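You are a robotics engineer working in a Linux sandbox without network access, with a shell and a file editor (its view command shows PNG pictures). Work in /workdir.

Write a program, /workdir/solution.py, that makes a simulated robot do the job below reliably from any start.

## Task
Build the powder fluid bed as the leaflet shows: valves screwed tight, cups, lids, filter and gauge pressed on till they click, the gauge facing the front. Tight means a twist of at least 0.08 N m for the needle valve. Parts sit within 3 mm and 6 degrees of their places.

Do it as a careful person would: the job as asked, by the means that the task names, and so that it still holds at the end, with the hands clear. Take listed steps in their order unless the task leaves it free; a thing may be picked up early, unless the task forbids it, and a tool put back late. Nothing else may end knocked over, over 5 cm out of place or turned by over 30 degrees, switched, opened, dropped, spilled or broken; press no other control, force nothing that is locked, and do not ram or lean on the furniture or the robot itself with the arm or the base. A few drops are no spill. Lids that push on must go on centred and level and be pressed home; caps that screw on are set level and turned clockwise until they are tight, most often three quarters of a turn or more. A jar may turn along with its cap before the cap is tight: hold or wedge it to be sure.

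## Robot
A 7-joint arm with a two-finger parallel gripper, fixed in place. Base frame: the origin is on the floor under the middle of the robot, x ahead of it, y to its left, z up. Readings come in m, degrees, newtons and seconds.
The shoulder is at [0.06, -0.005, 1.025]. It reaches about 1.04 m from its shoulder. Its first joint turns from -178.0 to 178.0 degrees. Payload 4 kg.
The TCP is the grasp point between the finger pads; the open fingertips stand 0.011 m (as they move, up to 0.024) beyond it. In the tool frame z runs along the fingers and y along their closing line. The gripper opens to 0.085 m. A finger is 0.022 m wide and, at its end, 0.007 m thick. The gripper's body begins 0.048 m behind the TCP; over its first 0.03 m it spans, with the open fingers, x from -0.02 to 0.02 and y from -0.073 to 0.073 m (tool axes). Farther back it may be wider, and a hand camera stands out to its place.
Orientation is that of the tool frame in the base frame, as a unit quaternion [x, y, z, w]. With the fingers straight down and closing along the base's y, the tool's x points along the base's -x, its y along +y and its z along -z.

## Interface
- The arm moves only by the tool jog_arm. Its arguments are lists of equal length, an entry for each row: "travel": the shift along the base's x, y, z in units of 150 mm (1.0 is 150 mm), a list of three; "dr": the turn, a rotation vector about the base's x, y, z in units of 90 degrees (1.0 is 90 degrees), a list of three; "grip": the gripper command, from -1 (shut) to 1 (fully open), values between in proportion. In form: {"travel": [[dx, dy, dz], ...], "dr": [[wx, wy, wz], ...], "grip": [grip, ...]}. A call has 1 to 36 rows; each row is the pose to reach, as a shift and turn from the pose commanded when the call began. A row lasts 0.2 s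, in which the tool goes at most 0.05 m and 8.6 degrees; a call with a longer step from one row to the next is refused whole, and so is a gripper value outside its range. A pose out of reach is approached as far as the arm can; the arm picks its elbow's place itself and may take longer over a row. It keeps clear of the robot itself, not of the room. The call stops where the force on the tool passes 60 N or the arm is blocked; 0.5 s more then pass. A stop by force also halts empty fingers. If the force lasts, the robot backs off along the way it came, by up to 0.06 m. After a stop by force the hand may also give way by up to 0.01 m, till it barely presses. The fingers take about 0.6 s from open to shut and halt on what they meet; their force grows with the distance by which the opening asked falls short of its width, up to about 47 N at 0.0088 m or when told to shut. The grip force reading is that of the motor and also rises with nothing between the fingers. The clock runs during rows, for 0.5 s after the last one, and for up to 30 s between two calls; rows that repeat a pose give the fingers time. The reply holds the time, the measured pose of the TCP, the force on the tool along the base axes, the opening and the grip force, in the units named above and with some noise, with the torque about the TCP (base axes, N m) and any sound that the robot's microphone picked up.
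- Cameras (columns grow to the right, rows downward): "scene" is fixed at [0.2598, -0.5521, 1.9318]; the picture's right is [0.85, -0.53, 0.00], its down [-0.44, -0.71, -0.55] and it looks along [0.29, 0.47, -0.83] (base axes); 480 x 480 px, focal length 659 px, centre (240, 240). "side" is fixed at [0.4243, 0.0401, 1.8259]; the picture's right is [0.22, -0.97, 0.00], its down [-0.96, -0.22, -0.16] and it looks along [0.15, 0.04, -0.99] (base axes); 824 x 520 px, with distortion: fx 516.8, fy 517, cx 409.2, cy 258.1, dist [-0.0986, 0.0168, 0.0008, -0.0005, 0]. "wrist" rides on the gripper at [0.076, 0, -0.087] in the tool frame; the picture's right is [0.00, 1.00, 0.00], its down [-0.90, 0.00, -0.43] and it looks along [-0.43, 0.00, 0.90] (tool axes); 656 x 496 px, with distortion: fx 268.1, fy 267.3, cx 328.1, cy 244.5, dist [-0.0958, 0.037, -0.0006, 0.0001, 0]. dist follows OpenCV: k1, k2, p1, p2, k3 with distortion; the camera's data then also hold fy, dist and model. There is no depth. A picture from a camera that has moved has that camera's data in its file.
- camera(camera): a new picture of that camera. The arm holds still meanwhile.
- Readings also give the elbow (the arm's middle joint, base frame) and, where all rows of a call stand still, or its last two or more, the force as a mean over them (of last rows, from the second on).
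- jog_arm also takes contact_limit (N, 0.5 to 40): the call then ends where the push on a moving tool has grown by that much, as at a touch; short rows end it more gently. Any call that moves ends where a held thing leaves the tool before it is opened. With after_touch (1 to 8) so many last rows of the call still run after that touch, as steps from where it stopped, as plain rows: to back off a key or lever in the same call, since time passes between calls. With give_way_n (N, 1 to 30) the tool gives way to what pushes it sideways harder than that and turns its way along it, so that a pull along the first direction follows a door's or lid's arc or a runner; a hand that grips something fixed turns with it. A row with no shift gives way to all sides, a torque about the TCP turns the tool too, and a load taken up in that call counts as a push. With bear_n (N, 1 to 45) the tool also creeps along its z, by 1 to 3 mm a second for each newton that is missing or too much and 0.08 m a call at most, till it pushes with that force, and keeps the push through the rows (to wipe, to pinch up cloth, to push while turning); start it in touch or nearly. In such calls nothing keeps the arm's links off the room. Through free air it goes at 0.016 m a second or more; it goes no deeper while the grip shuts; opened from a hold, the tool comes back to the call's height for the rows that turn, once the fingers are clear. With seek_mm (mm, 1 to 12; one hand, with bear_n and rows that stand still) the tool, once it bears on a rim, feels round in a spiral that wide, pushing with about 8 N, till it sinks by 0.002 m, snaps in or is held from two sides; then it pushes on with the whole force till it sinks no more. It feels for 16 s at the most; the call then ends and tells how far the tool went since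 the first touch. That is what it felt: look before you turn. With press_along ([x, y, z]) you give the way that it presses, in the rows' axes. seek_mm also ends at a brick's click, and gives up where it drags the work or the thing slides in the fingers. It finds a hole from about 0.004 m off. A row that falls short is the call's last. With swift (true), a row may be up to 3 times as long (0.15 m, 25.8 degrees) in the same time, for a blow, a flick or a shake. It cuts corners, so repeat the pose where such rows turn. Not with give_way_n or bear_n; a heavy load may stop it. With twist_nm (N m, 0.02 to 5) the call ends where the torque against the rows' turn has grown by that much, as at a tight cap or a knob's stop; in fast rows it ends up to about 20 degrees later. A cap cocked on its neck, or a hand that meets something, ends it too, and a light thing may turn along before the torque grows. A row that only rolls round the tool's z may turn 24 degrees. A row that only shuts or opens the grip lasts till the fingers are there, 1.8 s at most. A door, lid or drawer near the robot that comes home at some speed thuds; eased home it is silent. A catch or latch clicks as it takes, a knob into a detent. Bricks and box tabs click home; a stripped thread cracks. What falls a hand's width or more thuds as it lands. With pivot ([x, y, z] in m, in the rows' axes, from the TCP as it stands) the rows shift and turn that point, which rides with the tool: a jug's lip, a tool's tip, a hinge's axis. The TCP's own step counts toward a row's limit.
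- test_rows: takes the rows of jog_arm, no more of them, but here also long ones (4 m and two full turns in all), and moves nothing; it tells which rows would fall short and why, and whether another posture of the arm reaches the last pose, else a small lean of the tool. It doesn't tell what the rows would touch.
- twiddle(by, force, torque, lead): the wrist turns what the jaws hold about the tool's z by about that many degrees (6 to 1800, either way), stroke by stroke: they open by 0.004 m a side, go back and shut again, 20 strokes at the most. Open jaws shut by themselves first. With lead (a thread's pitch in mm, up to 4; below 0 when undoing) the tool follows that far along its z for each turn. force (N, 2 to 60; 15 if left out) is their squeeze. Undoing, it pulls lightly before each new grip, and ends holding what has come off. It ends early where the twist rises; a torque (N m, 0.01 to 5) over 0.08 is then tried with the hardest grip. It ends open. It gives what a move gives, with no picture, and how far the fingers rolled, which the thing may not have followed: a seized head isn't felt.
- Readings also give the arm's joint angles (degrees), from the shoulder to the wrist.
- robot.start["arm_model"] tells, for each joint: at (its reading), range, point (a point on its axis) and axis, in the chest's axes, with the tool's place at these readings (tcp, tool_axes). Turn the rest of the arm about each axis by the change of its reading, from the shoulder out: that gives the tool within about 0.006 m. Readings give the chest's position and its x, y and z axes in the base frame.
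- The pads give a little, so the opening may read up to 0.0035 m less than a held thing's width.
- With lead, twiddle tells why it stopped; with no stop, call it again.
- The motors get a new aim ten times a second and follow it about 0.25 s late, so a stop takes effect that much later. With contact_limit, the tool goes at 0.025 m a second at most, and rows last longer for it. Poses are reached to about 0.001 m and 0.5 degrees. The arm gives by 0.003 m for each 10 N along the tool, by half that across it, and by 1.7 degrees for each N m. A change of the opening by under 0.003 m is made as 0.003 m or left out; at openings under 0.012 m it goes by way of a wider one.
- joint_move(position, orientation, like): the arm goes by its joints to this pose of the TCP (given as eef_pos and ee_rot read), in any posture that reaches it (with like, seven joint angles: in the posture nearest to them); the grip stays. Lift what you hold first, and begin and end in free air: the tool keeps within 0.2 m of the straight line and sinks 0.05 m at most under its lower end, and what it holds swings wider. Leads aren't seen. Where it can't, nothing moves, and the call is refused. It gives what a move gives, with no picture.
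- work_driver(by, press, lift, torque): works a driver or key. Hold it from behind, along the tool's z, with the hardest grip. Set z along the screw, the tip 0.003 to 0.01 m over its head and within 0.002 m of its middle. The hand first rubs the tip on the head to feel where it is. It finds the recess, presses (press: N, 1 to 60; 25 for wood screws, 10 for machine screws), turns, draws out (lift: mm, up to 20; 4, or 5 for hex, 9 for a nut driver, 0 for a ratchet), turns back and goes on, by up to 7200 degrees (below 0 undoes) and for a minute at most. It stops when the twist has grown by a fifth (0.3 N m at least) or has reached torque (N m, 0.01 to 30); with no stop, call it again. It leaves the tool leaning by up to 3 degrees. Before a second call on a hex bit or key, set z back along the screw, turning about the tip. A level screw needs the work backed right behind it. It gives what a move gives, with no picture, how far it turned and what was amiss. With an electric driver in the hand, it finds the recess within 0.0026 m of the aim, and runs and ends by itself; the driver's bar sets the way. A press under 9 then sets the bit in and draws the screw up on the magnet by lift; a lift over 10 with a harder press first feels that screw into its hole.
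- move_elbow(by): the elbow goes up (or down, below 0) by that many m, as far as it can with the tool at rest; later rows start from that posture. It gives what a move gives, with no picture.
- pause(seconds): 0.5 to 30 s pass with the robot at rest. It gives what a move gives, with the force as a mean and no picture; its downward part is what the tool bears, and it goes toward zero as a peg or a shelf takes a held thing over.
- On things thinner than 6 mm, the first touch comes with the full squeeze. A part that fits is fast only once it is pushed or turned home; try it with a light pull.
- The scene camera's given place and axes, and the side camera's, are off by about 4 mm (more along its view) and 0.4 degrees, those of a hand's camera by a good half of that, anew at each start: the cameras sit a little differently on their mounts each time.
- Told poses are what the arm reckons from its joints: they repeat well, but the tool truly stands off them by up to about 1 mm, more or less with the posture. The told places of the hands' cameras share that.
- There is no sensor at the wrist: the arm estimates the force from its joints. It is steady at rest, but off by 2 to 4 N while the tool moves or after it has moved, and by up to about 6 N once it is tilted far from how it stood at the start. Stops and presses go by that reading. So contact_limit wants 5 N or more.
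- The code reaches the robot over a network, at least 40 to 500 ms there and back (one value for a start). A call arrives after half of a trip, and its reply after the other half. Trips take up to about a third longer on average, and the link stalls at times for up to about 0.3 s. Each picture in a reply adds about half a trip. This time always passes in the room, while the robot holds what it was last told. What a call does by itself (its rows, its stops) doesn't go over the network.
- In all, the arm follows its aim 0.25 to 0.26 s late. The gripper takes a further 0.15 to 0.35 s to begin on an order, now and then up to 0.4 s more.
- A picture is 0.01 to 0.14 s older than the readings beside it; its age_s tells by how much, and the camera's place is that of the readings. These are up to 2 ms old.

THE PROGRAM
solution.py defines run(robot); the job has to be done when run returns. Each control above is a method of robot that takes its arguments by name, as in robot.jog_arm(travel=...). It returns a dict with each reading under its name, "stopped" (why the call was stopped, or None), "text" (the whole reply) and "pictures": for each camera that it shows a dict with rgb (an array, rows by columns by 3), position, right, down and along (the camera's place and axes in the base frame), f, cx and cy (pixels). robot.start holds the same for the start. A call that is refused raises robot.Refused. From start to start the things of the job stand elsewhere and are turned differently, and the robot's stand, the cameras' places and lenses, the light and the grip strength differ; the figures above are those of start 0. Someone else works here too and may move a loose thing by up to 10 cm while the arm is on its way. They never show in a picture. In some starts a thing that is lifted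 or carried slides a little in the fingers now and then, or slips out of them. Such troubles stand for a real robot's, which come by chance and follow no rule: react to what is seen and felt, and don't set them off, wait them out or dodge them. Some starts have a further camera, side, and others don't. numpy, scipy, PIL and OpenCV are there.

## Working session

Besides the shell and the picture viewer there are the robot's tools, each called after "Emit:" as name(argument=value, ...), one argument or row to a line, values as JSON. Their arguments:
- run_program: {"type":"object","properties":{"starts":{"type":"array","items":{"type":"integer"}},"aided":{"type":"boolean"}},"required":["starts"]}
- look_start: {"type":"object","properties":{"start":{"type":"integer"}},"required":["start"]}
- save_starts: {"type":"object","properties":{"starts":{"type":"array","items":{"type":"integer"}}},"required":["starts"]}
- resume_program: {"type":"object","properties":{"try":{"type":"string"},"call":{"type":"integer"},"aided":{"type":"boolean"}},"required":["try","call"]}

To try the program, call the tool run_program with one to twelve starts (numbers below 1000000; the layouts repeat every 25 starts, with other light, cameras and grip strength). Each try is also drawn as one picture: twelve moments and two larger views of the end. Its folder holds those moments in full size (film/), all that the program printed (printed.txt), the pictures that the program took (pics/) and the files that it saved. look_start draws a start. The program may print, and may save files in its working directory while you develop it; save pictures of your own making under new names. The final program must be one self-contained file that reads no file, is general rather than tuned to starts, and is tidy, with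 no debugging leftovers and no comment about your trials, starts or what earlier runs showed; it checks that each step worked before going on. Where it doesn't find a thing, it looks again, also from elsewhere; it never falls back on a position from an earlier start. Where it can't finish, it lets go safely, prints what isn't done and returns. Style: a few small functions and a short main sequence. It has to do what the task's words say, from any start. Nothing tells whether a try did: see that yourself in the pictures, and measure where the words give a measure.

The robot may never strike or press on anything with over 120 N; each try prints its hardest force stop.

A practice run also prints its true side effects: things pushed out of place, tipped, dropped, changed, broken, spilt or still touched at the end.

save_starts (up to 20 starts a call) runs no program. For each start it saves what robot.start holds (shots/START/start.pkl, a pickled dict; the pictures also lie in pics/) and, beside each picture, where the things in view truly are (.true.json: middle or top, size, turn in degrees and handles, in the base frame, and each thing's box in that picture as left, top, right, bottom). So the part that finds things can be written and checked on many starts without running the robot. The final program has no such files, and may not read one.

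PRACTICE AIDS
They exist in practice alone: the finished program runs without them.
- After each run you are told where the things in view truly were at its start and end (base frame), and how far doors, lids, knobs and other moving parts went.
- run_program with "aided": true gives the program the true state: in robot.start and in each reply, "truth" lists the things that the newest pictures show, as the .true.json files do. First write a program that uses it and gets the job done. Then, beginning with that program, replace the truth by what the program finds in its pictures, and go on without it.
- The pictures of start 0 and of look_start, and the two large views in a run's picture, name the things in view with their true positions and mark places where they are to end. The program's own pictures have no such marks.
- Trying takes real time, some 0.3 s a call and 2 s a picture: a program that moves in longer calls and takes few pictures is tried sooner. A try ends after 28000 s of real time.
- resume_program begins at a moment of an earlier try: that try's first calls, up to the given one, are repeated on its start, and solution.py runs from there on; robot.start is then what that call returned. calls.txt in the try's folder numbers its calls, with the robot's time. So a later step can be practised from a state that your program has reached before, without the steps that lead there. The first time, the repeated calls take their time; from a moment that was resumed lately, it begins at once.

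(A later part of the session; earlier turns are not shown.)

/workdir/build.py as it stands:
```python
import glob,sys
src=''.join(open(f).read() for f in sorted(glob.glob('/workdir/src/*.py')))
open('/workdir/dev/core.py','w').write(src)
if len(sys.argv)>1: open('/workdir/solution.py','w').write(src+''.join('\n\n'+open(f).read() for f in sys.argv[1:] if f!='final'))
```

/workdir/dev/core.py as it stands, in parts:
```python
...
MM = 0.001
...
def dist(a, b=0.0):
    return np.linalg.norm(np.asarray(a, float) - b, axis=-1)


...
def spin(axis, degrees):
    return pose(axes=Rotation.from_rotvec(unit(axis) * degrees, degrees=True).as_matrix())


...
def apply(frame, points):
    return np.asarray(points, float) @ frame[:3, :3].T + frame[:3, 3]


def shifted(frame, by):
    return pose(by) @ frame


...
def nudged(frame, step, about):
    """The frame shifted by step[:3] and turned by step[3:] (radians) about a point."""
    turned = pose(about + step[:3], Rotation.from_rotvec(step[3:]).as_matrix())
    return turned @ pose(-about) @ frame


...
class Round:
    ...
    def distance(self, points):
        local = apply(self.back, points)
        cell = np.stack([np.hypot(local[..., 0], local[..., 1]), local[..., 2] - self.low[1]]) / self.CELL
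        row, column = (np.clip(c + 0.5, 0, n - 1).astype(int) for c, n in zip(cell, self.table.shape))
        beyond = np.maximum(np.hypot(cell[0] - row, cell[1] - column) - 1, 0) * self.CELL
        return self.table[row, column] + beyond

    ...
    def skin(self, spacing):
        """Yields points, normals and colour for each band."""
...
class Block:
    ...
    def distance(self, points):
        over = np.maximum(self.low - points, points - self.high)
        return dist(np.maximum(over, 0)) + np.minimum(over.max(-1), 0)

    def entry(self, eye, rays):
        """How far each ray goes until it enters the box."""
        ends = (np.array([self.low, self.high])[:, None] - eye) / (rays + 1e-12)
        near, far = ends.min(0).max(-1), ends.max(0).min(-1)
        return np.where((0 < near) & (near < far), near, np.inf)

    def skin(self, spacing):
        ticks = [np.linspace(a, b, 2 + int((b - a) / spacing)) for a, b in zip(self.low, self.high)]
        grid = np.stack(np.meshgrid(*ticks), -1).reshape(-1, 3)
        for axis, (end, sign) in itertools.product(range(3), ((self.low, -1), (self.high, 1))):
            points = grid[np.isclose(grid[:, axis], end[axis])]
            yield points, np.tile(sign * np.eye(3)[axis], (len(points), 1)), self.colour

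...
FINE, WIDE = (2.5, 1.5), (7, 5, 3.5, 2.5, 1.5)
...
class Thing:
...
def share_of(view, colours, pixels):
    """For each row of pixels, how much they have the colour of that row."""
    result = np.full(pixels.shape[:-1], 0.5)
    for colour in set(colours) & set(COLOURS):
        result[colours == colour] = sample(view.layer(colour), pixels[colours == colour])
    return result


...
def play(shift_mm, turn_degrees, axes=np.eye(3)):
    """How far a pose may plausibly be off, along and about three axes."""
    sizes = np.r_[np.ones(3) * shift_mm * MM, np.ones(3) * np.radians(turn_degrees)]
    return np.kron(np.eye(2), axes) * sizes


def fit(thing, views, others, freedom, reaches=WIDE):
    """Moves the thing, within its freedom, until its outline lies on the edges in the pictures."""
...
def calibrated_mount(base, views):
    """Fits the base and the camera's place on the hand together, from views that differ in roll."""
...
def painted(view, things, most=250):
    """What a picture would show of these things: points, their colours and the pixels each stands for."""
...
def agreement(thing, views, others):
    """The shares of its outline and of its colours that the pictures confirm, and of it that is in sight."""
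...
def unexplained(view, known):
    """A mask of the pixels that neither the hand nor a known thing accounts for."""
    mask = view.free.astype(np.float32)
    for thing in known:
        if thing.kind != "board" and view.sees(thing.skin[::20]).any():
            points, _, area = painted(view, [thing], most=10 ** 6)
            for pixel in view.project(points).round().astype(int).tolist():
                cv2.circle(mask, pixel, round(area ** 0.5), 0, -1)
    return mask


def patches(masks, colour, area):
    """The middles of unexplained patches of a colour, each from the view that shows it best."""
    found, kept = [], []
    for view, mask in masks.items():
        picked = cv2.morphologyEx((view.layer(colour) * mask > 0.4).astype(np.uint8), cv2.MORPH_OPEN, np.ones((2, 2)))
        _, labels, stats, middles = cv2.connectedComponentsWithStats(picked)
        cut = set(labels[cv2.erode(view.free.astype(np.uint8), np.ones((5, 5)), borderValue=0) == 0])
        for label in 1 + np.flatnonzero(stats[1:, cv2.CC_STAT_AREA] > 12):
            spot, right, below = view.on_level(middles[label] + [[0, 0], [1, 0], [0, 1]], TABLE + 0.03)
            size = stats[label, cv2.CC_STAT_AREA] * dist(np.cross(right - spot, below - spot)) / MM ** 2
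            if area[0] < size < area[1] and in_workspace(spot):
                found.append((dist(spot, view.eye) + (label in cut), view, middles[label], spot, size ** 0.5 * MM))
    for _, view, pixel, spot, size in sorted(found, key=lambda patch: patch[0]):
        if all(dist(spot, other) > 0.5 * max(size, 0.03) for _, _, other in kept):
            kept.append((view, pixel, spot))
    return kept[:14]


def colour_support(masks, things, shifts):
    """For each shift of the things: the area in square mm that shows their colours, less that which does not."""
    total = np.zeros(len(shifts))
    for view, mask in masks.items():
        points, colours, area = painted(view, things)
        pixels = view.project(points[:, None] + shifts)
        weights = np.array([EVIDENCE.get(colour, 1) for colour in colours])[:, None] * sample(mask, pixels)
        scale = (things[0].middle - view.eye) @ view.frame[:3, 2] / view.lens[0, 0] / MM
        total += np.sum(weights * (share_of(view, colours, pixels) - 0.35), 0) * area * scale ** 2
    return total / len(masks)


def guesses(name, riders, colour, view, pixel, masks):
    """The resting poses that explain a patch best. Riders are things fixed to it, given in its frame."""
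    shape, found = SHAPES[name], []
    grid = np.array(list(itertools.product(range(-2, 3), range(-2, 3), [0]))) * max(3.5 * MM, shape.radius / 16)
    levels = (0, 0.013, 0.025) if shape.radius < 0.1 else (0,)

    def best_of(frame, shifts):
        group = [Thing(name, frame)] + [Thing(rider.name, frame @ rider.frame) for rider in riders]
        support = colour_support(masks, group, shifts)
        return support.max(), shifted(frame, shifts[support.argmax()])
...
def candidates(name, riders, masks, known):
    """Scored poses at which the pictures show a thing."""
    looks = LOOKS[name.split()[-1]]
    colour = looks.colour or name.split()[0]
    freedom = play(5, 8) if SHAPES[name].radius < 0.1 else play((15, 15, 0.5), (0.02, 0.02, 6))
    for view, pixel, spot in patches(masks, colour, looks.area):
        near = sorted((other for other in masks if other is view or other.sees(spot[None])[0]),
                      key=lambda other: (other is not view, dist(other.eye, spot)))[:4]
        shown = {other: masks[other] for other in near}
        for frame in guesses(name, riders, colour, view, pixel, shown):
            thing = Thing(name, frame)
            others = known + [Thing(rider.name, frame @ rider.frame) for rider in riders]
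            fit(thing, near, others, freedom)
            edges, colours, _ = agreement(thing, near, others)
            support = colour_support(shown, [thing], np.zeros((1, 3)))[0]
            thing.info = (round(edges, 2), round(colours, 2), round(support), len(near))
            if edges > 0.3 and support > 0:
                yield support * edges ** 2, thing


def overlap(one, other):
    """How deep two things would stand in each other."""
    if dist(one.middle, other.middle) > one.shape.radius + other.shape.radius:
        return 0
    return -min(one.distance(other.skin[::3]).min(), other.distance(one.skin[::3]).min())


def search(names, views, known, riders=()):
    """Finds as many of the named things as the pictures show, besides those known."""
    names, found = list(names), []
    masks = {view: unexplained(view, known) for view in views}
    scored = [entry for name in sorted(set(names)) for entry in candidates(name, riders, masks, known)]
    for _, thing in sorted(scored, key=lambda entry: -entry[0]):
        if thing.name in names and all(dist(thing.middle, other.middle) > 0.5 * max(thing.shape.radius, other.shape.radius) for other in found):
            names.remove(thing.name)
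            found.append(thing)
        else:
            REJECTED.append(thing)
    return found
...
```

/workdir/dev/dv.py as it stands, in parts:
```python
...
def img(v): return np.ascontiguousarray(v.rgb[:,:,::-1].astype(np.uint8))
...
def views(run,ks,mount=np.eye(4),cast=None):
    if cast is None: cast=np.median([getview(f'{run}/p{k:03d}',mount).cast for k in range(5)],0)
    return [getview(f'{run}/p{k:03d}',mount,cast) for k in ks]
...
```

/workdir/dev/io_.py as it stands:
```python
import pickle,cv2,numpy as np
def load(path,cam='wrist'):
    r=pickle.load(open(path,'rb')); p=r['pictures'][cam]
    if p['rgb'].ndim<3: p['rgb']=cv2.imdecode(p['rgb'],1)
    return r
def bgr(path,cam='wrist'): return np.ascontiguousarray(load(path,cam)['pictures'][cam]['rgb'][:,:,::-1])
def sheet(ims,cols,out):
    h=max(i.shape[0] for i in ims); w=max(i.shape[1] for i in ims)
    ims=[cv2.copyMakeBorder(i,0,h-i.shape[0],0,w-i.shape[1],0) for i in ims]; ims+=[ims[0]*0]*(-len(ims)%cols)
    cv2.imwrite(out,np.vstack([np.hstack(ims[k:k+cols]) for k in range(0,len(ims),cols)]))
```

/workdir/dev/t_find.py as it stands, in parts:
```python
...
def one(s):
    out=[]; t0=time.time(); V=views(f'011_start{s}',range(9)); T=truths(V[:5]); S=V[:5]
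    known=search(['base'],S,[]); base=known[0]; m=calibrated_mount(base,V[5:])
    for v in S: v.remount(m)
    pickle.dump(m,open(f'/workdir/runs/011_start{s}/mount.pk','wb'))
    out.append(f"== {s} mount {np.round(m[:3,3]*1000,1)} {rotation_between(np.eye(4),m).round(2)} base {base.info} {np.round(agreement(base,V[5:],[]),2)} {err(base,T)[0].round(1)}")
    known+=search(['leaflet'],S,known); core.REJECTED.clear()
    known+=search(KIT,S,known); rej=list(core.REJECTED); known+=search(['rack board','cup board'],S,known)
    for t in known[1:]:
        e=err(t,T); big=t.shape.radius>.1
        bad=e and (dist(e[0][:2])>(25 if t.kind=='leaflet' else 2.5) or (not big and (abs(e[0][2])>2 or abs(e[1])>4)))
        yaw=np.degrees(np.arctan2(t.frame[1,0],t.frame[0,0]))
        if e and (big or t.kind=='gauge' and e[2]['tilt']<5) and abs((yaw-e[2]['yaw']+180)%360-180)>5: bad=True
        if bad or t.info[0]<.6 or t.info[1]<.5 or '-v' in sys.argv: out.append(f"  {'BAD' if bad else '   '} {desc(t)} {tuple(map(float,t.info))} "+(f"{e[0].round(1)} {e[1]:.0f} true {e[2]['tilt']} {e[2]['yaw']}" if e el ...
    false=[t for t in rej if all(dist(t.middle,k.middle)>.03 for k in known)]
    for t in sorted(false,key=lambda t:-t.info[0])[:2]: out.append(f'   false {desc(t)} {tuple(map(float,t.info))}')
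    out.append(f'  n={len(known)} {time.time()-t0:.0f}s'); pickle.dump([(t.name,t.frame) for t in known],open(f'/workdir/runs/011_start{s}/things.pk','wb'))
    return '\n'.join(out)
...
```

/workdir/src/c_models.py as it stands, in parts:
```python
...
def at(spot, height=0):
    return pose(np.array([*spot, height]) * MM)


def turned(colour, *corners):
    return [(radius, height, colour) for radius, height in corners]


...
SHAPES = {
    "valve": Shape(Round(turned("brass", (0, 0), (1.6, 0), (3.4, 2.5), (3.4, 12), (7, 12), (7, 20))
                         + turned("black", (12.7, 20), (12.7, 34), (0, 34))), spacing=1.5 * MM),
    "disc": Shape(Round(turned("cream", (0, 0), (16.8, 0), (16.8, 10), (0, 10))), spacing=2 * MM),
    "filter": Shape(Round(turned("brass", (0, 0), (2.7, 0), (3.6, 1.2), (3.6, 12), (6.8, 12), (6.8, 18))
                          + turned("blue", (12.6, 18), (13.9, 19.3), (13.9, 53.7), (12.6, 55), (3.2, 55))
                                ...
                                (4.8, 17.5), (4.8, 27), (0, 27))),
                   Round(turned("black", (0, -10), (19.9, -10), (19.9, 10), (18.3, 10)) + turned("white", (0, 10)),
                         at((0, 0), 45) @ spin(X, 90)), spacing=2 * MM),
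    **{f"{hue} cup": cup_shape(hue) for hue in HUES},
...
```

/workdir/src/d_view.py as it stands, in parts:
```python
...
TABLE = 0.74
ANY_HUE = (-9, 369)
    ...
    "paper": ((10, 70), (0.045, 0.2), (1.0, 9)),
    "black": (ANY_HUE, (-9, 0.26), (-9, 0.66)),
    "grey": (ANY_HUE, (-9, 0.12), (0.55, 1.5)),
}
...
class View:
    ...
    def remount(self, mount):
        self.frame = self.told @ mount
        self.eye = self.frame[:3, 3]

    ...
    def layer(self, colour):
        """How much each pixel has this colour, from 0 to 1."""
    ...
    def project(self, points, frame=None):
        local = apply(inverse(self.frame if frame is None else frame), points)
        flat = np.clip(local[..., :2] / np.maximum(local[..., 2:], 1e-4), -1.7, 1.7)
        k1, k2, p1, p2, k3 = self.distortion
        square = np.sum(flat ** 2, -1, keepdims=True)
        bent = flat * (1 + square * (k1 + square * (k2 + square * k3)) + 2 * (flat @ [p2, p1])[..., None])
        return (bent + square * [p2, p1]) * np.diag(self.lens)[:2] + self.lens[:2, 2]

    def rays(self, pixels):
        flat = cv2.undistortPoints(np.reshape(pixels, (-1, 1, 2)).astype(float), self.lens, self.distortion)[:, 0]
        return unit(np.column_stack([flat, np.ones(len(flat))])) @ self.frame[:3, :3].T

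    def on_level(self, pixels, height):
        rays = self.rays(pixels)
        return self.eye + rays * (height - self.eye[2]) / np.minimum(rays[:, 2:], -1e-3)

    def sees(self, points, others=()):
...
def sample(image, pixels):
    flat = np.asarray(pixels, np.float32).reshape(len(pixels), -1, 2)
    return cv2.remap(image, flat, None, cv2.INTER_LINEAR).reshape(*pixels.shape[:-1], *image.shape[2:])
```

View /workdir/v/a.png

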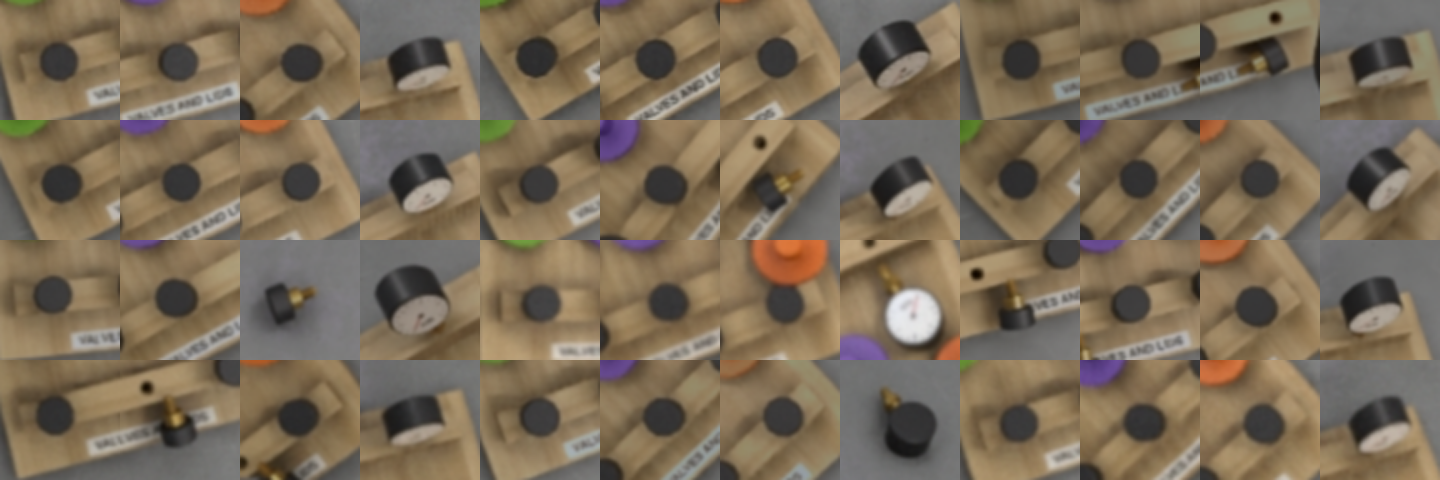

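```bash
cd /workdir; python3 - <<'E'
import re
def sub(f,a,b,n=1):
    s=open(f).read(); assert a in s,(f,a); open(f,'w').write(s.replace(a,b) if n==0 else s.replace(a,b,n))
sub('src/d_view.py','''    "black": (ANY_HUE, (-9, 0.26), (-9, 0.66)),
''','''    "dial": (ANY_HUE, (-9, 0.24), (0.9, 9)),
    "glare": (ANY_HUE, (-9, 0.07), (1.4, 9)),
    "black": (ANY_HUE, (-9, 0.3), (-9, 0.7)),
''')
sub('src/c_models.py','''turned("white", (0, 10)),
                         at((0, 0), 45)''','''turned("dial", (0, 10)),
                         at((0, 0), 45)''')
E
cat > src/f_find.py <<'E'


# ---------------------------------------------------------------- searching pictures for things

UPRIGHT, LYING, INVERTED = np.eye(4), spin(X, 90), spin(X, 180)
EVIDENCE = {"white": 0.4, "dial": 0.5, "grey": 0.2}


@dataclass
class Looks:
    """How to search for a kind of thing: the colours of its telling patches (none for its own hue), their
    least and most area in square mm, and the ways it can rest, each with the step of its heading."""
    colours: tuple
    area: tuple
    rests: list


LOOKS = {
    "base": Looks(("orange",), (150, 3500), [(UPRIGHT, 5)]),
    "leaflet": Looks(("paper",), (15e3, 1e6), [(spin(X, 65), 6)]),
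    "board": Looks(("wood",), (12e3, 7e4), [(UPRIGHT, 6)]),
    "cup": Looks((), (150, 4500), [(UPRIGHT, 360), (LYING, 12), (INVERTED, 360)]),
    "filter": Looks(("blue",), (200, 2500), [(UPRIGHT, 360), (LYING, 15)]),
    "lid": Looks((), (400, 4500), [(UPRIGHT, 360), (INVERTED, 360), (spin(X, 139), 30), (spin(X, 46), 30)]),
    "gauge": Looks(("black", "glare"), (250, 4000), [(UPRIGHT, 20), (LYING, 20), (spin(X, -90), 20),
                                                     (spin(Y, 112), 20), (spin(Y, -112), 20)]),
    "valve": Looks(("black",), (150, 2000), [(UPRIGHT, 360), (spin(X, 70), 20), (INVERTED, 360)]),
    "disc": Looks(("cream",), (250, 2500), [(UPRIGHT, 360), (LYING, 20)]),
}


def in_workspace(point):
    return 0.33 < point[0] < 1.15 and abs(point[1]) < 0.7


def unexplained(view, known):
    """A mask of the pixels that neither the hand nor a known thing accounts for."""
    mask = view.free.astype(np.float32)
    for thing in known:
        if thing.kind != "board" and view.sees(thing.skin[::20]).any():
            points, _, area = painted(view, [thing], most=10 ** 6)
            for pixel in view.project(points).round().astype(int).tolist():
                cv2.circle(mask, pixel, round(area ** 0.5), 0, -1)
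    return mask


def patches(masks, colour, area):
    """The middles of unexplained patches of a colour, each from the view that shows it best."""
    found, kept = [], []
    for view, mask in masks.items():
        picked = cv2.morphologyEx((view.layer(colour) * mask > 0.5).astype(np.uint8), cv2.MORPH_OPEN, np.ones((2, 2)))
        _, labels, stats, middles = cv2.connectedComponentsWithStats(picked)
        cut = set(labels[cv2.erode(view.free.astype(np.uint8), np.ones((5, 5)), borderValue=0) == 0])
        for label in 1 + np.flatnonzero(stats[1:, cv2.CC_STAT_AREA] > 12):
            spot, right, below = view.on_level(middles[label] + [[0, 0], [1, 0], [0, 1]], TABLE + 0.03)
            size = stats[label, cv2.CC_STAT_AREA] * dist(np.cross(right - spot, below - spot)) / MM ** 2
            if area[0] < size < area[1] and in_workspace(spot):
                found.append((dist(spot, view.eye) + (label in cut), view, middles[label], spot, size ** 0.5 * MM))
    for _, view, pixel, spot, size in sorted(found, key=lambda patch: patch[0]):
        if all(dist(spot, other) > 0.5 * max(size, 0.03) for _, _, other in kept):
            kept.append((view, pixel, spot))
    return kept[:14]


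def colour_support(masks, things, shifts):
    """For each shift of the things: the area in square mm that shows their colours, less that which does not."""
    total, middle = np.zeros(len(shifts)), things[0].middle
    for view, mask in masks.items():
        points, colours, area = painted(view, things, most=150)
        pixels = view.project(points)[:, None] + view.project(middle + shifts) - view.project(middle)
        weights = np.array([EVIDENCE.get(colour, 1) for colour in colours])[:, None] * sample(mask, pixels)
        scale = (middle - view.eye) @ view.frame[:3, 2] / view.lens[0, 0] / MM
        total += np.sum(weights * (share_of(view, colours, pixels) - 0.35), 0) * area * scale ** 2
    return total / len(masks)


def guesses(name, riders, colour, view, pixel, masks):
    """The resting poses that explain a patch best. Riders are things fixed to it, given in its frame."""
    shape, found = SHAPES[name], []
    grid = np.array(list(itertools.product(range(-2, 3), range(-2, 3), [0]))) * max(3 * MM, shape.radius / 16)
    levels = (0, 0.007, 0.013, 0.019, 0.025) if shape.radius < 0.1 else (0,)
    ray = view.rays(pixel)[0]
    lifts = np.outer(levels, ray / ray[2])

    def best_of(frame, shifts):
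        group = [Thing(name, frame)] + [Thing(rider.name, frame @ rider.frame) for rider in riders]
        support = colour_support(masks, group, shifts)
        return support.max(), shifted(frame, shifts[support.argmax()])

    def anchored(frame):
        frame = shifted(frame, Z * (TABLE - apply(frame, shape.points)[:, 2].min()))
        frame[:2, 3] = (view.on_level(pixel, TABLE + 0.03)[0] - apply(frame, shape.middle))[:2]
        points, colours, _ = painted(view, [Thing(name, frame)])
        anchor = (points[colours == colour] if colour in colours else points).mean(0)
        return best_of(shifted(frame, view.on_level(pixel, anchor[2])[0] - anchor), np.vstack(grid + lifts[:, None]))

    def climbed(guess, step):
        for _ in range(6):
            middle = apply(guess[1], shape.middle)
            turns = [nudged(guess[1], np.r_[0, 0, 0, Z * np.radians(turn)], middle) for turn in {0, step, -step}]
            better = max((best_of(frame, grid / 2) for frame in turns), key=lambda other: other[0])
            if better[0] <= guess[0] + 0.01 * abs(guess[0]):
                break
            guess = better
        return guess

    for rest, step in LOOKS[name.split()[-1]].rests:
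        tried = [anchored(spin(Z, heading) @ rest) for heading in range(0, 360, step)]
        found += [(guess, step % 360 / 2) for before, guess, after in zip(tried[-1:] + tried, tried, tried[1:] + tried)
                  if guess[0] >= max(before[0], after[0], 0)]
    found = [climbed(*peak) for peak in sorted(found, key=lambda peak: -peak[0][0])[:5]]
    return [frame for support, frame in found if support > 0.6 * max(guess[0] for guess in found)]


def candidates(name, riders, masks, known):
    """Scored poses at which the pictures show a thing."""
    looks = LOOKS[name.split()[-1]]
    freedom = play(4, 8) if SHAPES[name].radius < 0.1 else play((15, 15, 0.01), (0.01, 0.01, 6))
    for colour in looks.colours or name.split()[:1]:
        for view, pixel, spot in patches(masks, colour, looks.area):
            near = sorted((other for other in masks if other is view or other.sees(spot[None])[0]),
                          key=lambda other: (other is not view, dist(other.eye, spot)))[:4]
            for frame in guesses(name, riders, colour, view, pixel, {other: masks[other] for other in near[:3]}):
                thing = Thing(name, frame)
                others = known + [Thing(rider.name, frame @ rider.frame) for rider in riders]
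                fit(thing, near, others, freedom, WIDE if thing.shape.radius > 0.1 else WIDE[2:] + FINE)
                edges, colours, _ = agreement(thing, near, others)
                support = colour_support({other: masks[other] for other in near}, [thing], np.zeros((1, 3)))[0]
                thing.info = (round(edges, 2), round(colours, 2), round(support), len(near))
                if edges > 0.3 and support > 0:
                    yield support * edges ** 2, thing


def overlap(one, other):
    """How deep two things would stand in each other."""
    if dist(one.middle, other.middle) > one.shape.radius + other.shape.radius:
        return 0
    return -min(one.distance(other.skin[::3]).min(), other.distance(one.skin[::3]).min())


def search(names, views, known, riders=()):
    """Finds as many of the named things as the pictures show, besides those known."""
    names, found = list(names), []
    masks = {view: unexplained(view, known) for view in views}
    scored = [entry for name in sorted(set(names)) for entry in candidates(name, riders, masks, known)]
    for _, thing in sorted(scored, key=lambda entry: -entry[0]):
        if thing.name in names and all(dist(thing.middle, other.middle) > 0.7 * max(thing.shape.radius, other.shape.radius) for other in found):
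            names.remove(thing.name)
            found.append(thing)
        else:
            REJECTED.append(thing)
    return found
REJECTED = []
E
python3 - <<'E'
s=open('/workdir/dev/t_find.py').read()
s=s.replace("m=calibrated_mount(base,V[5:])\n    for v in S: v.remount(m)","m=calibrated_mount(base,V[5:]+V[1:4])\n    for v in S: v.remount(m)")
open('/workdir/dev/t_find.py','w').write(s)
E
python3 build.py; cd dev; time python3 t_find.py
```

```text
== 28 mount [-2.2 -0.3 -3.9] [0.3  0.46 0.15] base (np.float64(0.76), np.float64(0.77), 2137, 4) [0.88 0.85 1.  ] [-0.2 -0.2 -0.2]
  BAD orange lid  [ 643.1 -346.   768.1] tilt 1 yaw -10 (0.88, 0.97, 1322.0, 3.0) [ 1.1 -1.   3.1] 1 true 0 -95.0
  BAD purple lid  [ 649.1 -280.1  767.6] tilt 1 yaw 0 (0.89, 0.91, 1215.0, 3.0) [ 0.1 -1.1  2.6] 1 true 0 -95.0
  BAD green lid   [ 655.4 -214.5  768.2] tilt 1 yaw 5 (0.82, 0.97, 1368.0, 4.0) [ 0.4 -1.5  3.2] 1 true 0 -95.0
  BAD orange cup  [731.8 415.3 775.4] tilt 91 yaw 36 (0.71, 0.8, 1463.0, 3.0) [ 2.8  1.3 -1.6] 0 true 91 -53.0
  BAD disc        [584.2 348.4 760.8] tilt 3 yaw 1 (0.92, 0.86, 565.0, 3.0) [ 1.2  0.4 -2.2] 3 true 0 11.0
  BAD disc        [571.6 413.8 760. ] tilt 4 yaw 4 (0.89, 0.84, 534.0, 3.0) [ 0.6  1.8 -3. ] 4 true 0 11.0
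  BAD gauge       [ 722.9 -332.   789.6] tilt 3 yaw -96 (0.88, 0.76, 528.0, 3.0) [ 0.9 -1.   2.6] 3 true 0 -95.0
  BAD filter      [ 731.7 -241.7  790.7] tilt 2 yaw -13 (0.85, 0.66, 376.0, 3.0) [ 1.7 -0.7  2.7] 2 true 0 -95.0
  BAD valve       [ 580.  -272.8  774.4] tilt 4 yaw 2 (0.92, 0.53, 132.0, 3.0) [ 1.  -0.8  2.4] 4 true 0 -95.0
  BAD valve       [ 585.2 -214.1  774.5] tilt 5 yaw -7 (0.9, 0.54, 136.0, 3.0) [ 1.2 -1.1  2.5] 5 true 0 -95.0
  BAD valve       [ 574.4 -332.4  775. ] tilt 3 yaw 6 (0.93, 0.43, 57.0, 3.0) [ 1.4 -0.4  3. ] 3 true 0 -95.0
   false gauge       [ 913.4 -130.   794.4] tilt 9 yaw 160 (0.54, 0.57, 343.0, 2.0)
   false gauge       [ 943.9 -143.1  784.1] tilt 105 yaw -49 (0.48, 0.59, 375.0, 2.0)
  n=17 63s
== 30 mount [2.2 3.1 3.9] [ 0.29  0.   -0.19] base (np.float64(0.75), np.float64(0.7), 1768, 2) [0.93 0.87 1.  ] [ 0.5  1.  -0.2]
  BAD leaflet     [859.6 -76.1 873. ] tilt 65 yaw -81 (0.6, 0.76, 20437.0, 3.0) [-26.4  -4.1  -0. ] 65 true 0 -84.0
  BAD green cup   [538.  264.9 779.3] tilt 92 yaw -154 (0.87, 0.92, 1369.0, 2.0) [0.  1.9 2.3] 1 true 91 115.0
  BAD disc        [495.  158.1 748.6] tilt 14 yaw -1 (1.0, 0.98, 607.0, 1.0) [ -5.   -0.9 -14.4] 14 true 0 13.0
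  BAD disc        [469.2 284.6 747.9] tilt 7 yaw 1 (1.0, 0.94, 595.0, 1.0) [ -1.8  -3.4 -15.1] 7 true 0 13.0
  BAD orange cup  [604.4 313.8 790. ] tilt 0 yaw 5 (0.88, 0.81, 724.0, 3.0) [-0.6  1.8  2. ] 0 true 0 -77.0
  BAD disc        [485.5 223.6 766.6] tilt 14 yaw -2 (0.84, 0.87, 496.0, 2.0) [ 0.5 -0.4  3.6] 14 true 0 13.0
  BAD gauge       [ 633.8 -428.7  789.2] tilt 9 yaw -102 (0.91, 0.72, 393.0, 3.0) [ 0.8 -1.7  2.2] 9 true 0 -101.0
  BAD valve       [ 508.7 -293.7  771.8] tilt 4 yaw -3 (0.91, 0.46, 80.0, 2.0) [ 0.7  1.3 -0.2] 4 true 0 -101.0
      valve       [ 497.2 -353.2  771.7] tilt 3 yaw 2 (0.95, 0.44, 64.0, 2.0) [ 0.2  0.8 -0.3] 3 true 0 -101.0
  BAD valve       [ 641.9 -451.5  777.9] tilt 74 yaw -162 (0.44, 0.56, 155.0, 3.0) [156.9 -38.5   5.9] 74 true 0 -101.0
   false valve       [ 486.1 -412.4  772.2] tilt 2 yaw -3 (0.93, 0.42, 16.0, 3.0)
   false valve       [ 484.  -421.1  775.7] tilt 54 yaw 171 (0.73, 0.37, 9.0, 3.0)
  n=18 57s
== 33 mount [-1.1  0.4 -4.6] [-0.13  0.16 -0.01] base (np.float64(0.68), np.float64(0.73), 1875, 4) [0.89 0.86 1.  ] [-1.5 -0.5 -0.2]
  BAD leaflet     [810.   84.8 873. ] tilt 65 yaw -92 (0.31, 0.62, 16135.0, 3.0) [-68.   -9.2  -0. ] 65 true 0 -91.0
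  BAD purple cup  [714.  334.  779.1] tilt 93 yaw -179 (0.9, 0.73, 1208.0, 3.0) [-2.  -0.   2.1] 2 true 91 92.0
  BAD purple lid  [ 616.5 -230.1  767.8] tilt 0 yaw 1 (0.88, 0.9, 1104.0, 4.0) [-1.5 -0.1  2.8] 0 true 0 -95.0
  BAD gauge       [ 689.5 -283.1  789.4] tilt 6 yaw -97 (0.89, 0.74, 466.0, 3.0) [-1.5 -1.1  2.4] 6 true 0 -95.0
  BAD valve       [ 549.1 -160.6  757.4] tilt 7 yaw 2 (1.0, 0.92, 332.0, 1.0) [ -4.9   3.4 -14.6] 7 true 0 -95.0
  BAD orange lid  [ 610.6 -295.7  767.5] tilt 1 yaw 1 (0.81, 0.56, 474.0, 3.0) [-1.4  0.3  2.5] 1 true 0 -95.0
  BAD filter      [ 698.3 -192.3  791.1] tilt 0 yaw 12 (0.84, 0.64, 408.0, 4.0) [-1.7  0.7  3.1] 0 true 0 -95.0
  BAD valve       [ 543.2 -160.1  773.1] tilt 57 yaw 80 (0.68, 0.72, 280.0, 1.0) [-10.8   3.9   1.1] 57 true 0 -95.0
  BAD valve       [ 516.3 -261.1  767.1] tilt 89 yaw 8 (0.81, 0.55, 142.0, 3.0) [-1.7  0.9  2.1] -1 true 90 27.0
   false valve       [ 546.7 -222.8  777.6] tilt 4 yaw 0 (0.92, 0.48, 85.0, 2.0)
   false valve       [ 539.3 -226.5  780.6] tilt 57 yaw 119 (0.71, 0.46, 71.0, 2.0)
  n=18 48s
== 34 mount [-1.5 -2.  -0.5] [0.03 0.06 0.01] base (np.float64(0.77), np.float64(0.72), 1980, 4) [0.93 0.88 1.  ] [ 1.6  0.6 -0.2]
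  BAD orange lid  [ 709.5 -243.   767.4] tilt 1 yaw -1 (0.85, 0.99, 1449.0, 4.0) [1.5 0.  2.4] 1 true 0 -83.0
  BAD purple lid  [ 701.2 -177.3  767.4] tilt 1 yaw 6 (0.85, 0.91, 1248.0, 4.0) [ 1.2 -0.3  2.4] 1 true 0 -83.0
  BAD orange cup  [758.2 467.7 790.7] tilt 1 yaw 7 (0.84, 0.82, 986.0, 2.0) [1.2 0.7 2.7] 1 true 0 -78.0
  BAD disc        [650.9 316.1 764.1] tilt 5 yaw 9 (0.87, 0.86, 541.0, 3.0) [0.9 0.1 1.1] 5 true 0 12.0
  BAD gauge       [ 784.5 -212.1  789.4] tilt 1 yaw -82 (0.84, 0.77, 503.0, 4.0) [ 1.5 -0.1  2.4] 1 true 0 -83.0
  BAD valve       [ 624.4 -125.6  773.7] tilt 5 yaw 4 (0.94, 0.7, 262.0, 4.0) [1.4 0.4 1.7] 5 true 0 -83.0
  BAD valve       [ 632.1 -185.3  774.6] tilt 3 yaw 8 (0.92, 0.67, 242.0, 4.0) [2.1 0.7 2.6] 3 true 0 -83.0
  BAD valve       [ 639.4 -245.2  774.8] tilt 2 yaw 10 (0.91, 0.62, 214.0, 4.0) [ 1.4 -0.2  2.8] 2 true 0 -83.0
   false gauge       [755.5 104.5 747.4] tilt 94 yaw 168 (0.41, 0.91, 223.0, 4.0)
   false gauge       [842.6  -3.7 761.6] tilt 99 yaw -136 (0.37, 0.57, 79.0, 3.0)
  n=18 48s
== 35 mount [-0.7  1.5 -4. ] [0.39 0.16 0.01] base (np.float64(0.78), np.float64(0.79), 1676, 4) [0.88 0.88 0.99] [-1.6 -0.4 -0.2]
  BAD leaflet     [945.8  40.5 873. ] tilt 65 yaw -88 (0.87, 0.84, 17774.0, 3.0) [-30.2  -1.5  -0. ] 65 true 0 -88.0
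  BAD filter      [ 765.3 -265.5  790.2] tilt 2 yaw 15 (0.92, 0.69, 443.0, 3.0) [-0.7 -0.5  2.2] 2 true 0 -83.0
  BAD gauge       [692.9 122.  764.5] tilt 120 yaw -177 (0.3, 0.45, 165.0, 4.0) [-84.1 476.  -22.5] 120 true 0 -83.0
   false valve       [581.8  -4.5 769.2] tilt 88 yaw 169 (0.56, 0.41, 61.0, 1.0)
   false gauge       [651.8  11.  773.5] tilt 89 yaw 137 (0.5, 0.31, 43.0, 4.0)
  n=18 53s
== 36 mount [ 0.9  1.4 -0.9] [-0.14  0.15  0.03] base (np.float64(0.84), np.float64(0.75), 2324, 4) [0.88 0.85 1.  ] [-0.8  0.2 -0.2]
  BAD orange lid  [ 681.9 -221.8  767.5] tilt 1 yaw 8 (0.8, 0.98, 1399.0, 4.0) [-1.1 -1.8  2.5] 1 true 0 -65.0
  BAD green lid   [ 625.8 -101.5  767.9] tilt 1 yaw -14 (0.85, 0.98, 1216.0, 4.0) [-1.2 -1.5  2.9] 1 true 0 -65.0
  BAD purple lid  [ 653.9 -161.7  767.5] tilt 1 yaw 6 (0.81, 0.92, 1218.0, 4.0) [-1.1 -1.7  2.5] 1 true 0 -65.0
  BAD disc        [592.6 479.7 762.7] tilt 10 yaw -2 (0.92, 0.87, 533.0, 2.0) [-0.4 -0.3 -0.3] 10 true 0 -10.0
  BAD disc        [580.6 414.7 765.1] tilt 12 yaw 4 (0.82, 0.82, 539.0, 3.0) [-0.4 -0.3  2.1] 12 true 0 -10.0
  BAD valve       [ 564.9 -133.9  770.6] tilt 7 yaw -0 (0.97, 0.77, 285.0, 2.0) [-2.1  2.1 -1.4] 7 true 0 -65.0
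  BAD valve       [ 589.8 -192.4  773. ] tilt 8 yaw 4 (0.87, 0.63, 191.0, 3.0) [-2.2 -2.4  1. ] 8 true 0 -65.0
  BAD valve       [ 615.5 -245.3  775.5] tilt 2 yaw -7 (0.82, 0.62, 196.0, 4.0) [-1.5 -1.3  3.5] 2 true 0 -65.0
   false valve       [694.8 161.9 776.4] tilt 82 yaw -124 (0.46, 0.3, 40.0, 4.0)
   false gauge       [757.9 383.1 770.3] tilt 10 yaw -38 (0.42, 0.38, 53.0, 3.0)
  n=18 54s
== 38 mount [ 0.4  0.9 -3.5] [-0.16  0.4   0.33] base (np.float64(0.73), np.float64(0.77), 1985, 4) [0.93 0.87 1.  ] [ 0.9  1.  -0.2]
  BAD green lid   [ 682.7 -270.1  767.8] tilt 2 yaw -5 (0.88, 0.98, 1301.0, 4.0) [ 0.7 -0.1  2.8] 2 true 0 -105.0
  BAD purple lid  [ 666.1 -333.7  767.4] tilt 1 yaw 3 (0.89, 0.91, 1247.0, 3.0) [ 1.1 -0.7  2.4] 1 true 0 -105.0
  BAD orange lid  [ 649.4 -398.1  767.4] tilt 0 yaw -1 (0.85, 0.89, 1162.0, 3.0) [ 1.4 -1.1  2.4] 0 true 0 -105.0
  BAD orange cup  [767.4 321.9 790.1] tilt 0 yaw -5 (0.84, 0.79, 959.0, 3.0) [1.4 0.9 2.1] 0 true 0 -113.0
  BAD purple cup  [720.5 211.3 790.3] tilt 0 yaw 4 (0.89, 0.73, 771.0, 4.0) [0.5 0.3 2.3] 0 true 0 -113.0
  BAD disc        [618.7 320.  764.5] tilt 6 yaw 4 (0.88, 0.86, 559.0, 3.0) [0.7 1.  1.5] 6 true 0 -23.0
  BAD filter      [ 753.8 -309.5  790.9] tilt 2 yaw -11 (0.89, 0.71, 467.0, 3.0) [1.8 0.5 2.9] 2 true 0 -105.0
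  BAD disc        [644.7 380.6 763.6] tilt 5 yaw 8 (0.83, 0.85, 522.0, 3.0) [0.7 0.6 0.6] 5 true 0 -23.0
  BAD valve       [ 629.2 -508.2  757.3] tilt 91 yaw 158 (0.95, 0.73, 271.0, 2.0) [0.2 0.8 4.3] 1 true 90 -21.0
  BAD valve       [ 598.6 -315.   774.2] tilt 4 yaw 5 (0.91, 0.51, 115.0, 3.0) [1.6 1.  2.2] 4 true 0 -105.0
  BAD valve       [ 613.8 -257.2  775.3] tilt 2 yaw 5 (0.84, 0.55, 133.0, 4.0) [1.8 0.8 3.3] 2 true 0 -105.0
  BAD gauge       [790.7  76.5 746.6] tilt 98 yaw -158 (0.39, 0.86, 414.0, 4.0) [ 61.7 473.5 -40.4] 98 true 0 -105.0
   false disc        [ 583.3 -228.8  753.4] tilt 89 yaw 75 (0.58, 0.45, 48.0, 3.0)
   false disc        [ 583.3 -228.7  753.4] tilt 91 yaw -105 (0.58, 0.44, 44.0, 3.0)
  n=18 45s
== 39 mount [ 1.2  0.8 -6.7] [ 0.36 -0.48 -0.01] base (np.float64(0.65), np.float64(0.73), 1658, 3) [0.86 0.86 1.  ] [-0.7 -1.4 -0.2]
  BAD leaflet     [ 892.8 -123.3  873. ] tilt 65 yaw -89 (0.55, 0.65, 14706.0, 4.0) [-29.2 -66.3  -0. ] 65 true 0 -89.0
  BAD purple cup  [697.9 144.6 779.1] tilt 92 yaw 145 (0.83, 0.86, 1487.0, 4.0) [-0.1 -0.4  2.1] 1 true 91 55.0
  BAD green cup   [652.3 231.  790.3] tilt 0 yaw 5 (0.83, 0.84, 856.0, 4.0) [-0.7  0.   2.3] 0 true 0 -92.0
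  BAD orange cup  [714.4 289.3 790.6] tilt 1 yaw 1 (0.83, 0.77, 809.0, 3.0) [-0.6  0.3  2.6] 1 true 0 -92.0
  BAD disc        [578.4 299.4 764.8] tilt 4 yaw 0 (0.88, 0.84, 505.0, 3.0) [-0.6  0.4  1.8] 4 true 0 -2.0
  BAD filter      [ 734.6 -361.8  790.2] tilt 2 yaw -16 (0.85, 0.66, 450.0, 3.0) [ 0.6 -0.8  2.2] 2 true 0 -110.0
  BAD disc        [574.1 166.9 763.1] tilt 5 yaw 6 (0.81, 0.85, 458.0, 3.0) [-0.9 -0.1  0.1] 5 true 0 -2.0
  BAD valve       [ 580.4 -352.6  772.1] tilt 6 yaw -6 (0.94, 0.44, 72.0, 3.0) [ 1.4 -0.6  0.1] 6 true 0 -110.0
  BAD valve       [ 511.4 -137.   751.3] tilt 74 yaw 132 (0.8, 0.56, 72.0, 1.0) [-88.6 159.  -20.7] 74 true 0 -110.0
   false gauge       [ 773.  -104.2  750.7] tilt 108 yaw -2 (0.64, 0.38, 39.0, 4.0)
   false orange lid  [ 696.6 -674.9  753.4] tilt 175 yaw -0 (0.35, 0.43, 199.0, 1.0)
  n=18 51s
== 40 mount [ 0.6 -0.2 -3.8] [0.15 0.29 0.17] base (np.float64(0.74), np.float64(0.77), 2086, 4) [0.89 0.86 1.  ] [ 0.1  1.4 -0.2]
  BAD leaflet     [954.9 -31.5 873. ] tilt 65 yaw -86 (0.75, 0.77, 15917.0, 3.0) [-34.1   0.5  -0. ] 65 true 0 -85.0
  BAD green lid   [ 696.  -245.2  767.7] tilt 1 yaw -1 (0.9, 0.98, 1401.0, 4.0) [0.  2.8 2.7] 1 true 0 -96.0
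  BAD purple cup  [753.1 224.9 780.3] tilt 92 yaw 15 (0.87, 0.82, 1347.0, 4.0) [-1.9  1.9  3.3] -0 true 92 -75.0
  BAD purple lid  [ 689.6 -310.8  767.5] tilt 1 yaw -2 (0.89, 0.92, 1197.0, 3.0) [0.6 3.2 2.5] 1 true 0 -96.0
  BAD orange cup  [745.6 372.5 791.5] tilt 1 yaw -12 (0.85, 0.84, 1064.0, 3.0) [-1.4  1.5  3.5] 1 true 0 -81.0
  BAD green cup   [696.1 303.7 791.1] tilt 1 yaw -6 (0.86, 0.86, 838.0, 3.0) [-1.9  1.7  3.1] 1 true 0 -81.0
  BAD disc        [610.5 356.2 766.1] tilt 3 yaw -11 (0.88, 0.86, 565.0, 3.0) [-1.5  1.2  3.1] 3 true 0 9.0
  BAD disc        [621.1 291.3 765.5] tilt 2 yaw -9 (0.89, 0.87, 538.0, 3.0) [-1.9  1.3  2.5] 2 true 0 9.0
  BAD disc        [631.7 226.4 766.1] tilt 1 yaw 7 (0.88, 0.83, 526.0, 4.0) [-1.3  2.4  3.1] 1 true 0 9.0
  BAD filter      [ 772.3 -273.8  791.5] tilt 3 yaw -14 (0.87, 0.71, 470.0, 3.0) [0.3 3.2 3.5] 3 true 0 -96.0
  BAD valve       [ 597.1 -261.8  768.7] tilt 94 yaw -99 (0.87, 0.63, 186.0, 3.0) [0.1 2.2 1.7] -5 true 99 -151.0
  BAD valve       [ 620.6 -302.8  774.1] tilt 4 yaw 8 (0.91, 0.57, 161.0, 3.0) [0.6 3.2 2.1] 4 true 0 -96.0
  BAD valve       [ 614.7 -362.7  773.8] tilt 4 yaw 6 (0.91, 0.54, 148.0, 3.0) [0.7 3.3 1.8] 4 true 0 -96.0
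  BAD gauge       [494.4 -64.  795.8] tilt 7 yaw -158 (0.35, 0.43, 123.0, 1.0) [-267.6  302.     8.8] 7 true 0 -96.0
  BAD cup board   [688.9 303.  749. ] tilt 0 yaw -81 (0.81, 0.83, 12552.0, 3.0) [-1.1  3.   0. ] 0 true 0 -81.0
  BAD rack board  [ 688.1 -310.3  753.5] tilt 0 yaw -96 (0.77, 0.7, 12470.0, 3.0) [1.1 2.7 0.5] 0 true 0 -96.0
   false valve       [786.8 -32.1 767.7] tilt 72 yaw -97 (0.56, 0.21, 4.0, 4.0)
   false valve       [802.4  50.2 757.6] tilt 7 yaw 0 (0.47, 0.43, 5.0, 4.0)
  n=18 41s
== 42 mount [ 1.   0.2 -6.5] [-0.    0.4   0.01] base (np.float64(0.59), np.float64(0.74), 1948, 4) [0.89 0.86 1.  ] [ 1.5 -1.  -0.2]
  BAD orange lid  [ 614.8 -302.5  767.1] tilt 1 yaw 2 (0.88, 0.98, 1363.0, 3.0) [ 0.8 -0.5  2.1] 1 true 0 -96.0
  BAD orange cup  [720.4 413.6 779.2] tilt 91 yaw -4 (0.83, 0.86, 1464.0, 3.0) [ 1.4 -0.4  2.2] 0 true 91 -94.0
  BAD green lid   [ 628.6 -171.1  767.2] tilt 1 yaw 2 (0.85, 0.99, 1294.0, 4.0) [ 0.6 -1.1  2.2] 1 true 0 -96.0
  BAD purple lid  [ 621.4 -236.8  767.7] tilt 0 yaw 5 (0.86, 0.91, 1155.0, 4.0) [ 0.4 -0.8  2.7] 0 true 0 -96.0
  BAD purple cup  [735.1 318.2 790. ] tilt 0 yaw -3 (0.87, 0.74, 727.0, 3.0) [ 1.1 -0.8  2. ] 0 true 0 -75.0
  BAD gauge       [ 694.4 -289.8  789. ] tilt 1 yaw -97 (0.88, 0.77, 529.0, 3.0) [ 1.4 -0.8  2. ] 1 true 0 -96.0
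  BAD filter      [ 704.3 -199.7  790.7] tilt 1 yaw -17 (0.84, 0.69, 465.0, 4.0) [ 1.3 -0.7  2.7] 1 true 0 -96.0
  BAD disc        [604.8 277.1 768.5] tilt 20 yaw -8 (0.8, 0.91, 496.0, 4.0) [ 0.8 -0.9  5.5] 20 true 0 15.0
  BAD valve       [ 558.2 -167.5  772.2] tilt 6 yaw 1 (0.95, 0.79, 302.0, 2.0) [1.2 1.5 0.2] 6 true 0 -96.0
  BAD valve       [ 522.6 -240.2  767.3] tilt 79 yaw -104 (0.67, 0.76, 268.0, 2.0) [-2.4 -1.2 -0.7] -23 true 102 125.0
  BAD valve       [ 546.  -287.7  773.8] tilt 6 yaw 1 (0.92, 0.49, 104.0, 3.0) [1.  0.3 1.8] 6 true 0 -96.0
   false gauge       [641.  -78.1 747.6] tilt 77 yaw -162 (0.54, 0.75, 203.0, 4.0)
   false gauge       [639.7 -78.9 747.6] tilt 78 yaw -153 (0.54, 0.8, 192.0, 4.0)
  n=18 58s
== 44 mount [-1.1  3.5 -1.8] [ 0.15 -0.12 -0.12] base (np.float64(0.78), np.float64(0.74), 1763, 2) [0.9  0.83 1.  ] [-0.6  0.9 -0.2]
  BAD leaflet     [846.   25.6 873. ] tilt 65 yaw 91 (0.45, 0.7, 11829.0, 3.0) [-81.   -0.4  -0. ] 65 true 0 -97.0
  BAD purple cup  [669.4 213.7 779.2] tilt 92 yaw -140 (0.91, 0.7, 1307.0, 4.0) [0.4 1.7 2.2] 1 true 91 130.0
  BAD filter      [ 711.2 -274.5  790.3] tilt 2 yaw -11 (0.9, 0.66, 391.0, 3.0) [1.2 1.5 2.3] 2 true 0 -90.0
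      valve       [ 563.3 -380.   773.1] tilt 3 yaw -4 (0.93, 0.46, 79.0, 3.0) [0.3 1.  1.1] 3 true 0 -90.0
  BAD gauge       [ 846.  -121.6  791.5] tilt 7 yaw 76 (0.38, 0.7, 430.0, 4.0) [-54.  301.4  41.5] -83 true 90 -81.0
   false disc        [ 538.8 -225.8  763.5] tilt 82 yaw -3 (0.56, 0.56, 131.0, 2.0)
   false disc        [ 539.2 -225.1  765.2] tilt 97 yaw -178 (0.54, 0.58, 139.0, 2.0)
  n=18 57s
== 49 mount [ 0.7 -1.1 -2.8] [-0.1   0.04  0.12] base (np.float64(0.78), np.float64(0.77), 1826, 4) [0.88 0.87 1.  ] [-1.5 -0.9 -0.2]
  BAD leaflet     [ 939.9 -101.8  873. ] tilt 65 yaw -88 (0.86, 0.76, 16758.0, 3.0) [-31.1  -8.8  -0. ] 65 true 0 -88.0
  BAD purple cup  [759.9 207.7 779.5] tilt 91 yaw -85 (0.91, 0.86, 1604.0, 4.0) [-1.1 -0.3  2.5] -0 true 91 -175.0
  BAD disc        [646.  386.6 764.4] tilt 4 yaw 6 (0.83, 0.82, 505.0, 3.0) [-1.  -0.4  1.4] 4 true 0 -13.0
  BAD filter      [ 754.7 -271.4  790.5] tilt 3 yaw 14 (0.88, 0.68, 436.0, 3.0) [-0.3 -0.4  2.5] 3 true 0 -91.0
  BAD valve       [ 606.2 -252.4  774.4] tilt 0 yaw -12 (0.89, 0.52, 125.0, 4.0) [-1.8 -0.4  2.4] 0 true 0 -91.0
  BAD valve       [ 604.  -372.3  773.6] tilt 5 yaw -9 (0.9, 0.49, 104.0, 3.0) [-1.  -0.3  1.6] 5 true 0 -91.0
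  BAD gauge       [657.5 -23.1 767.9] tilt 89 yaw 140 (0.56, 0.27, 50.0, 4.0) [-95.5 337.9 -19.1] 89 true 0 -91.0
   false valve       [697.5  94.8 759.6] tilt 75 yaw -145 (0.38, 0.54, 98.0, 4.0)
   false gauge       [700.9  88.  771.4] tilt 116 yaw -88 (0.38, 0.45, 60.0, 4.0)
  n=18 56s
real	5m31.207s
user	9m57.441s
sys	0m4.239s
```

```bash
cd /workdir/dev; cat > /tmp/k.py <<'E'
import sys; sys.path.insert(0,'/workdir/dev')
from dv import *
tiles=[]
for s in (35,38,44):
    V=views(f'011_start{s}',range(5))
    for v in (V[3],V[4]):
        im=img(v).copy(); L=v.layer('black')*v.free; im[...,2]=np.maximum(im[...,2],(L*255).astype(np.uint8)); tiles.append(im[:360])
sheet(tiles,2,'/workdir/v/a.png')
E
python3 /tmp/k.py
```

```text
(no output)
```

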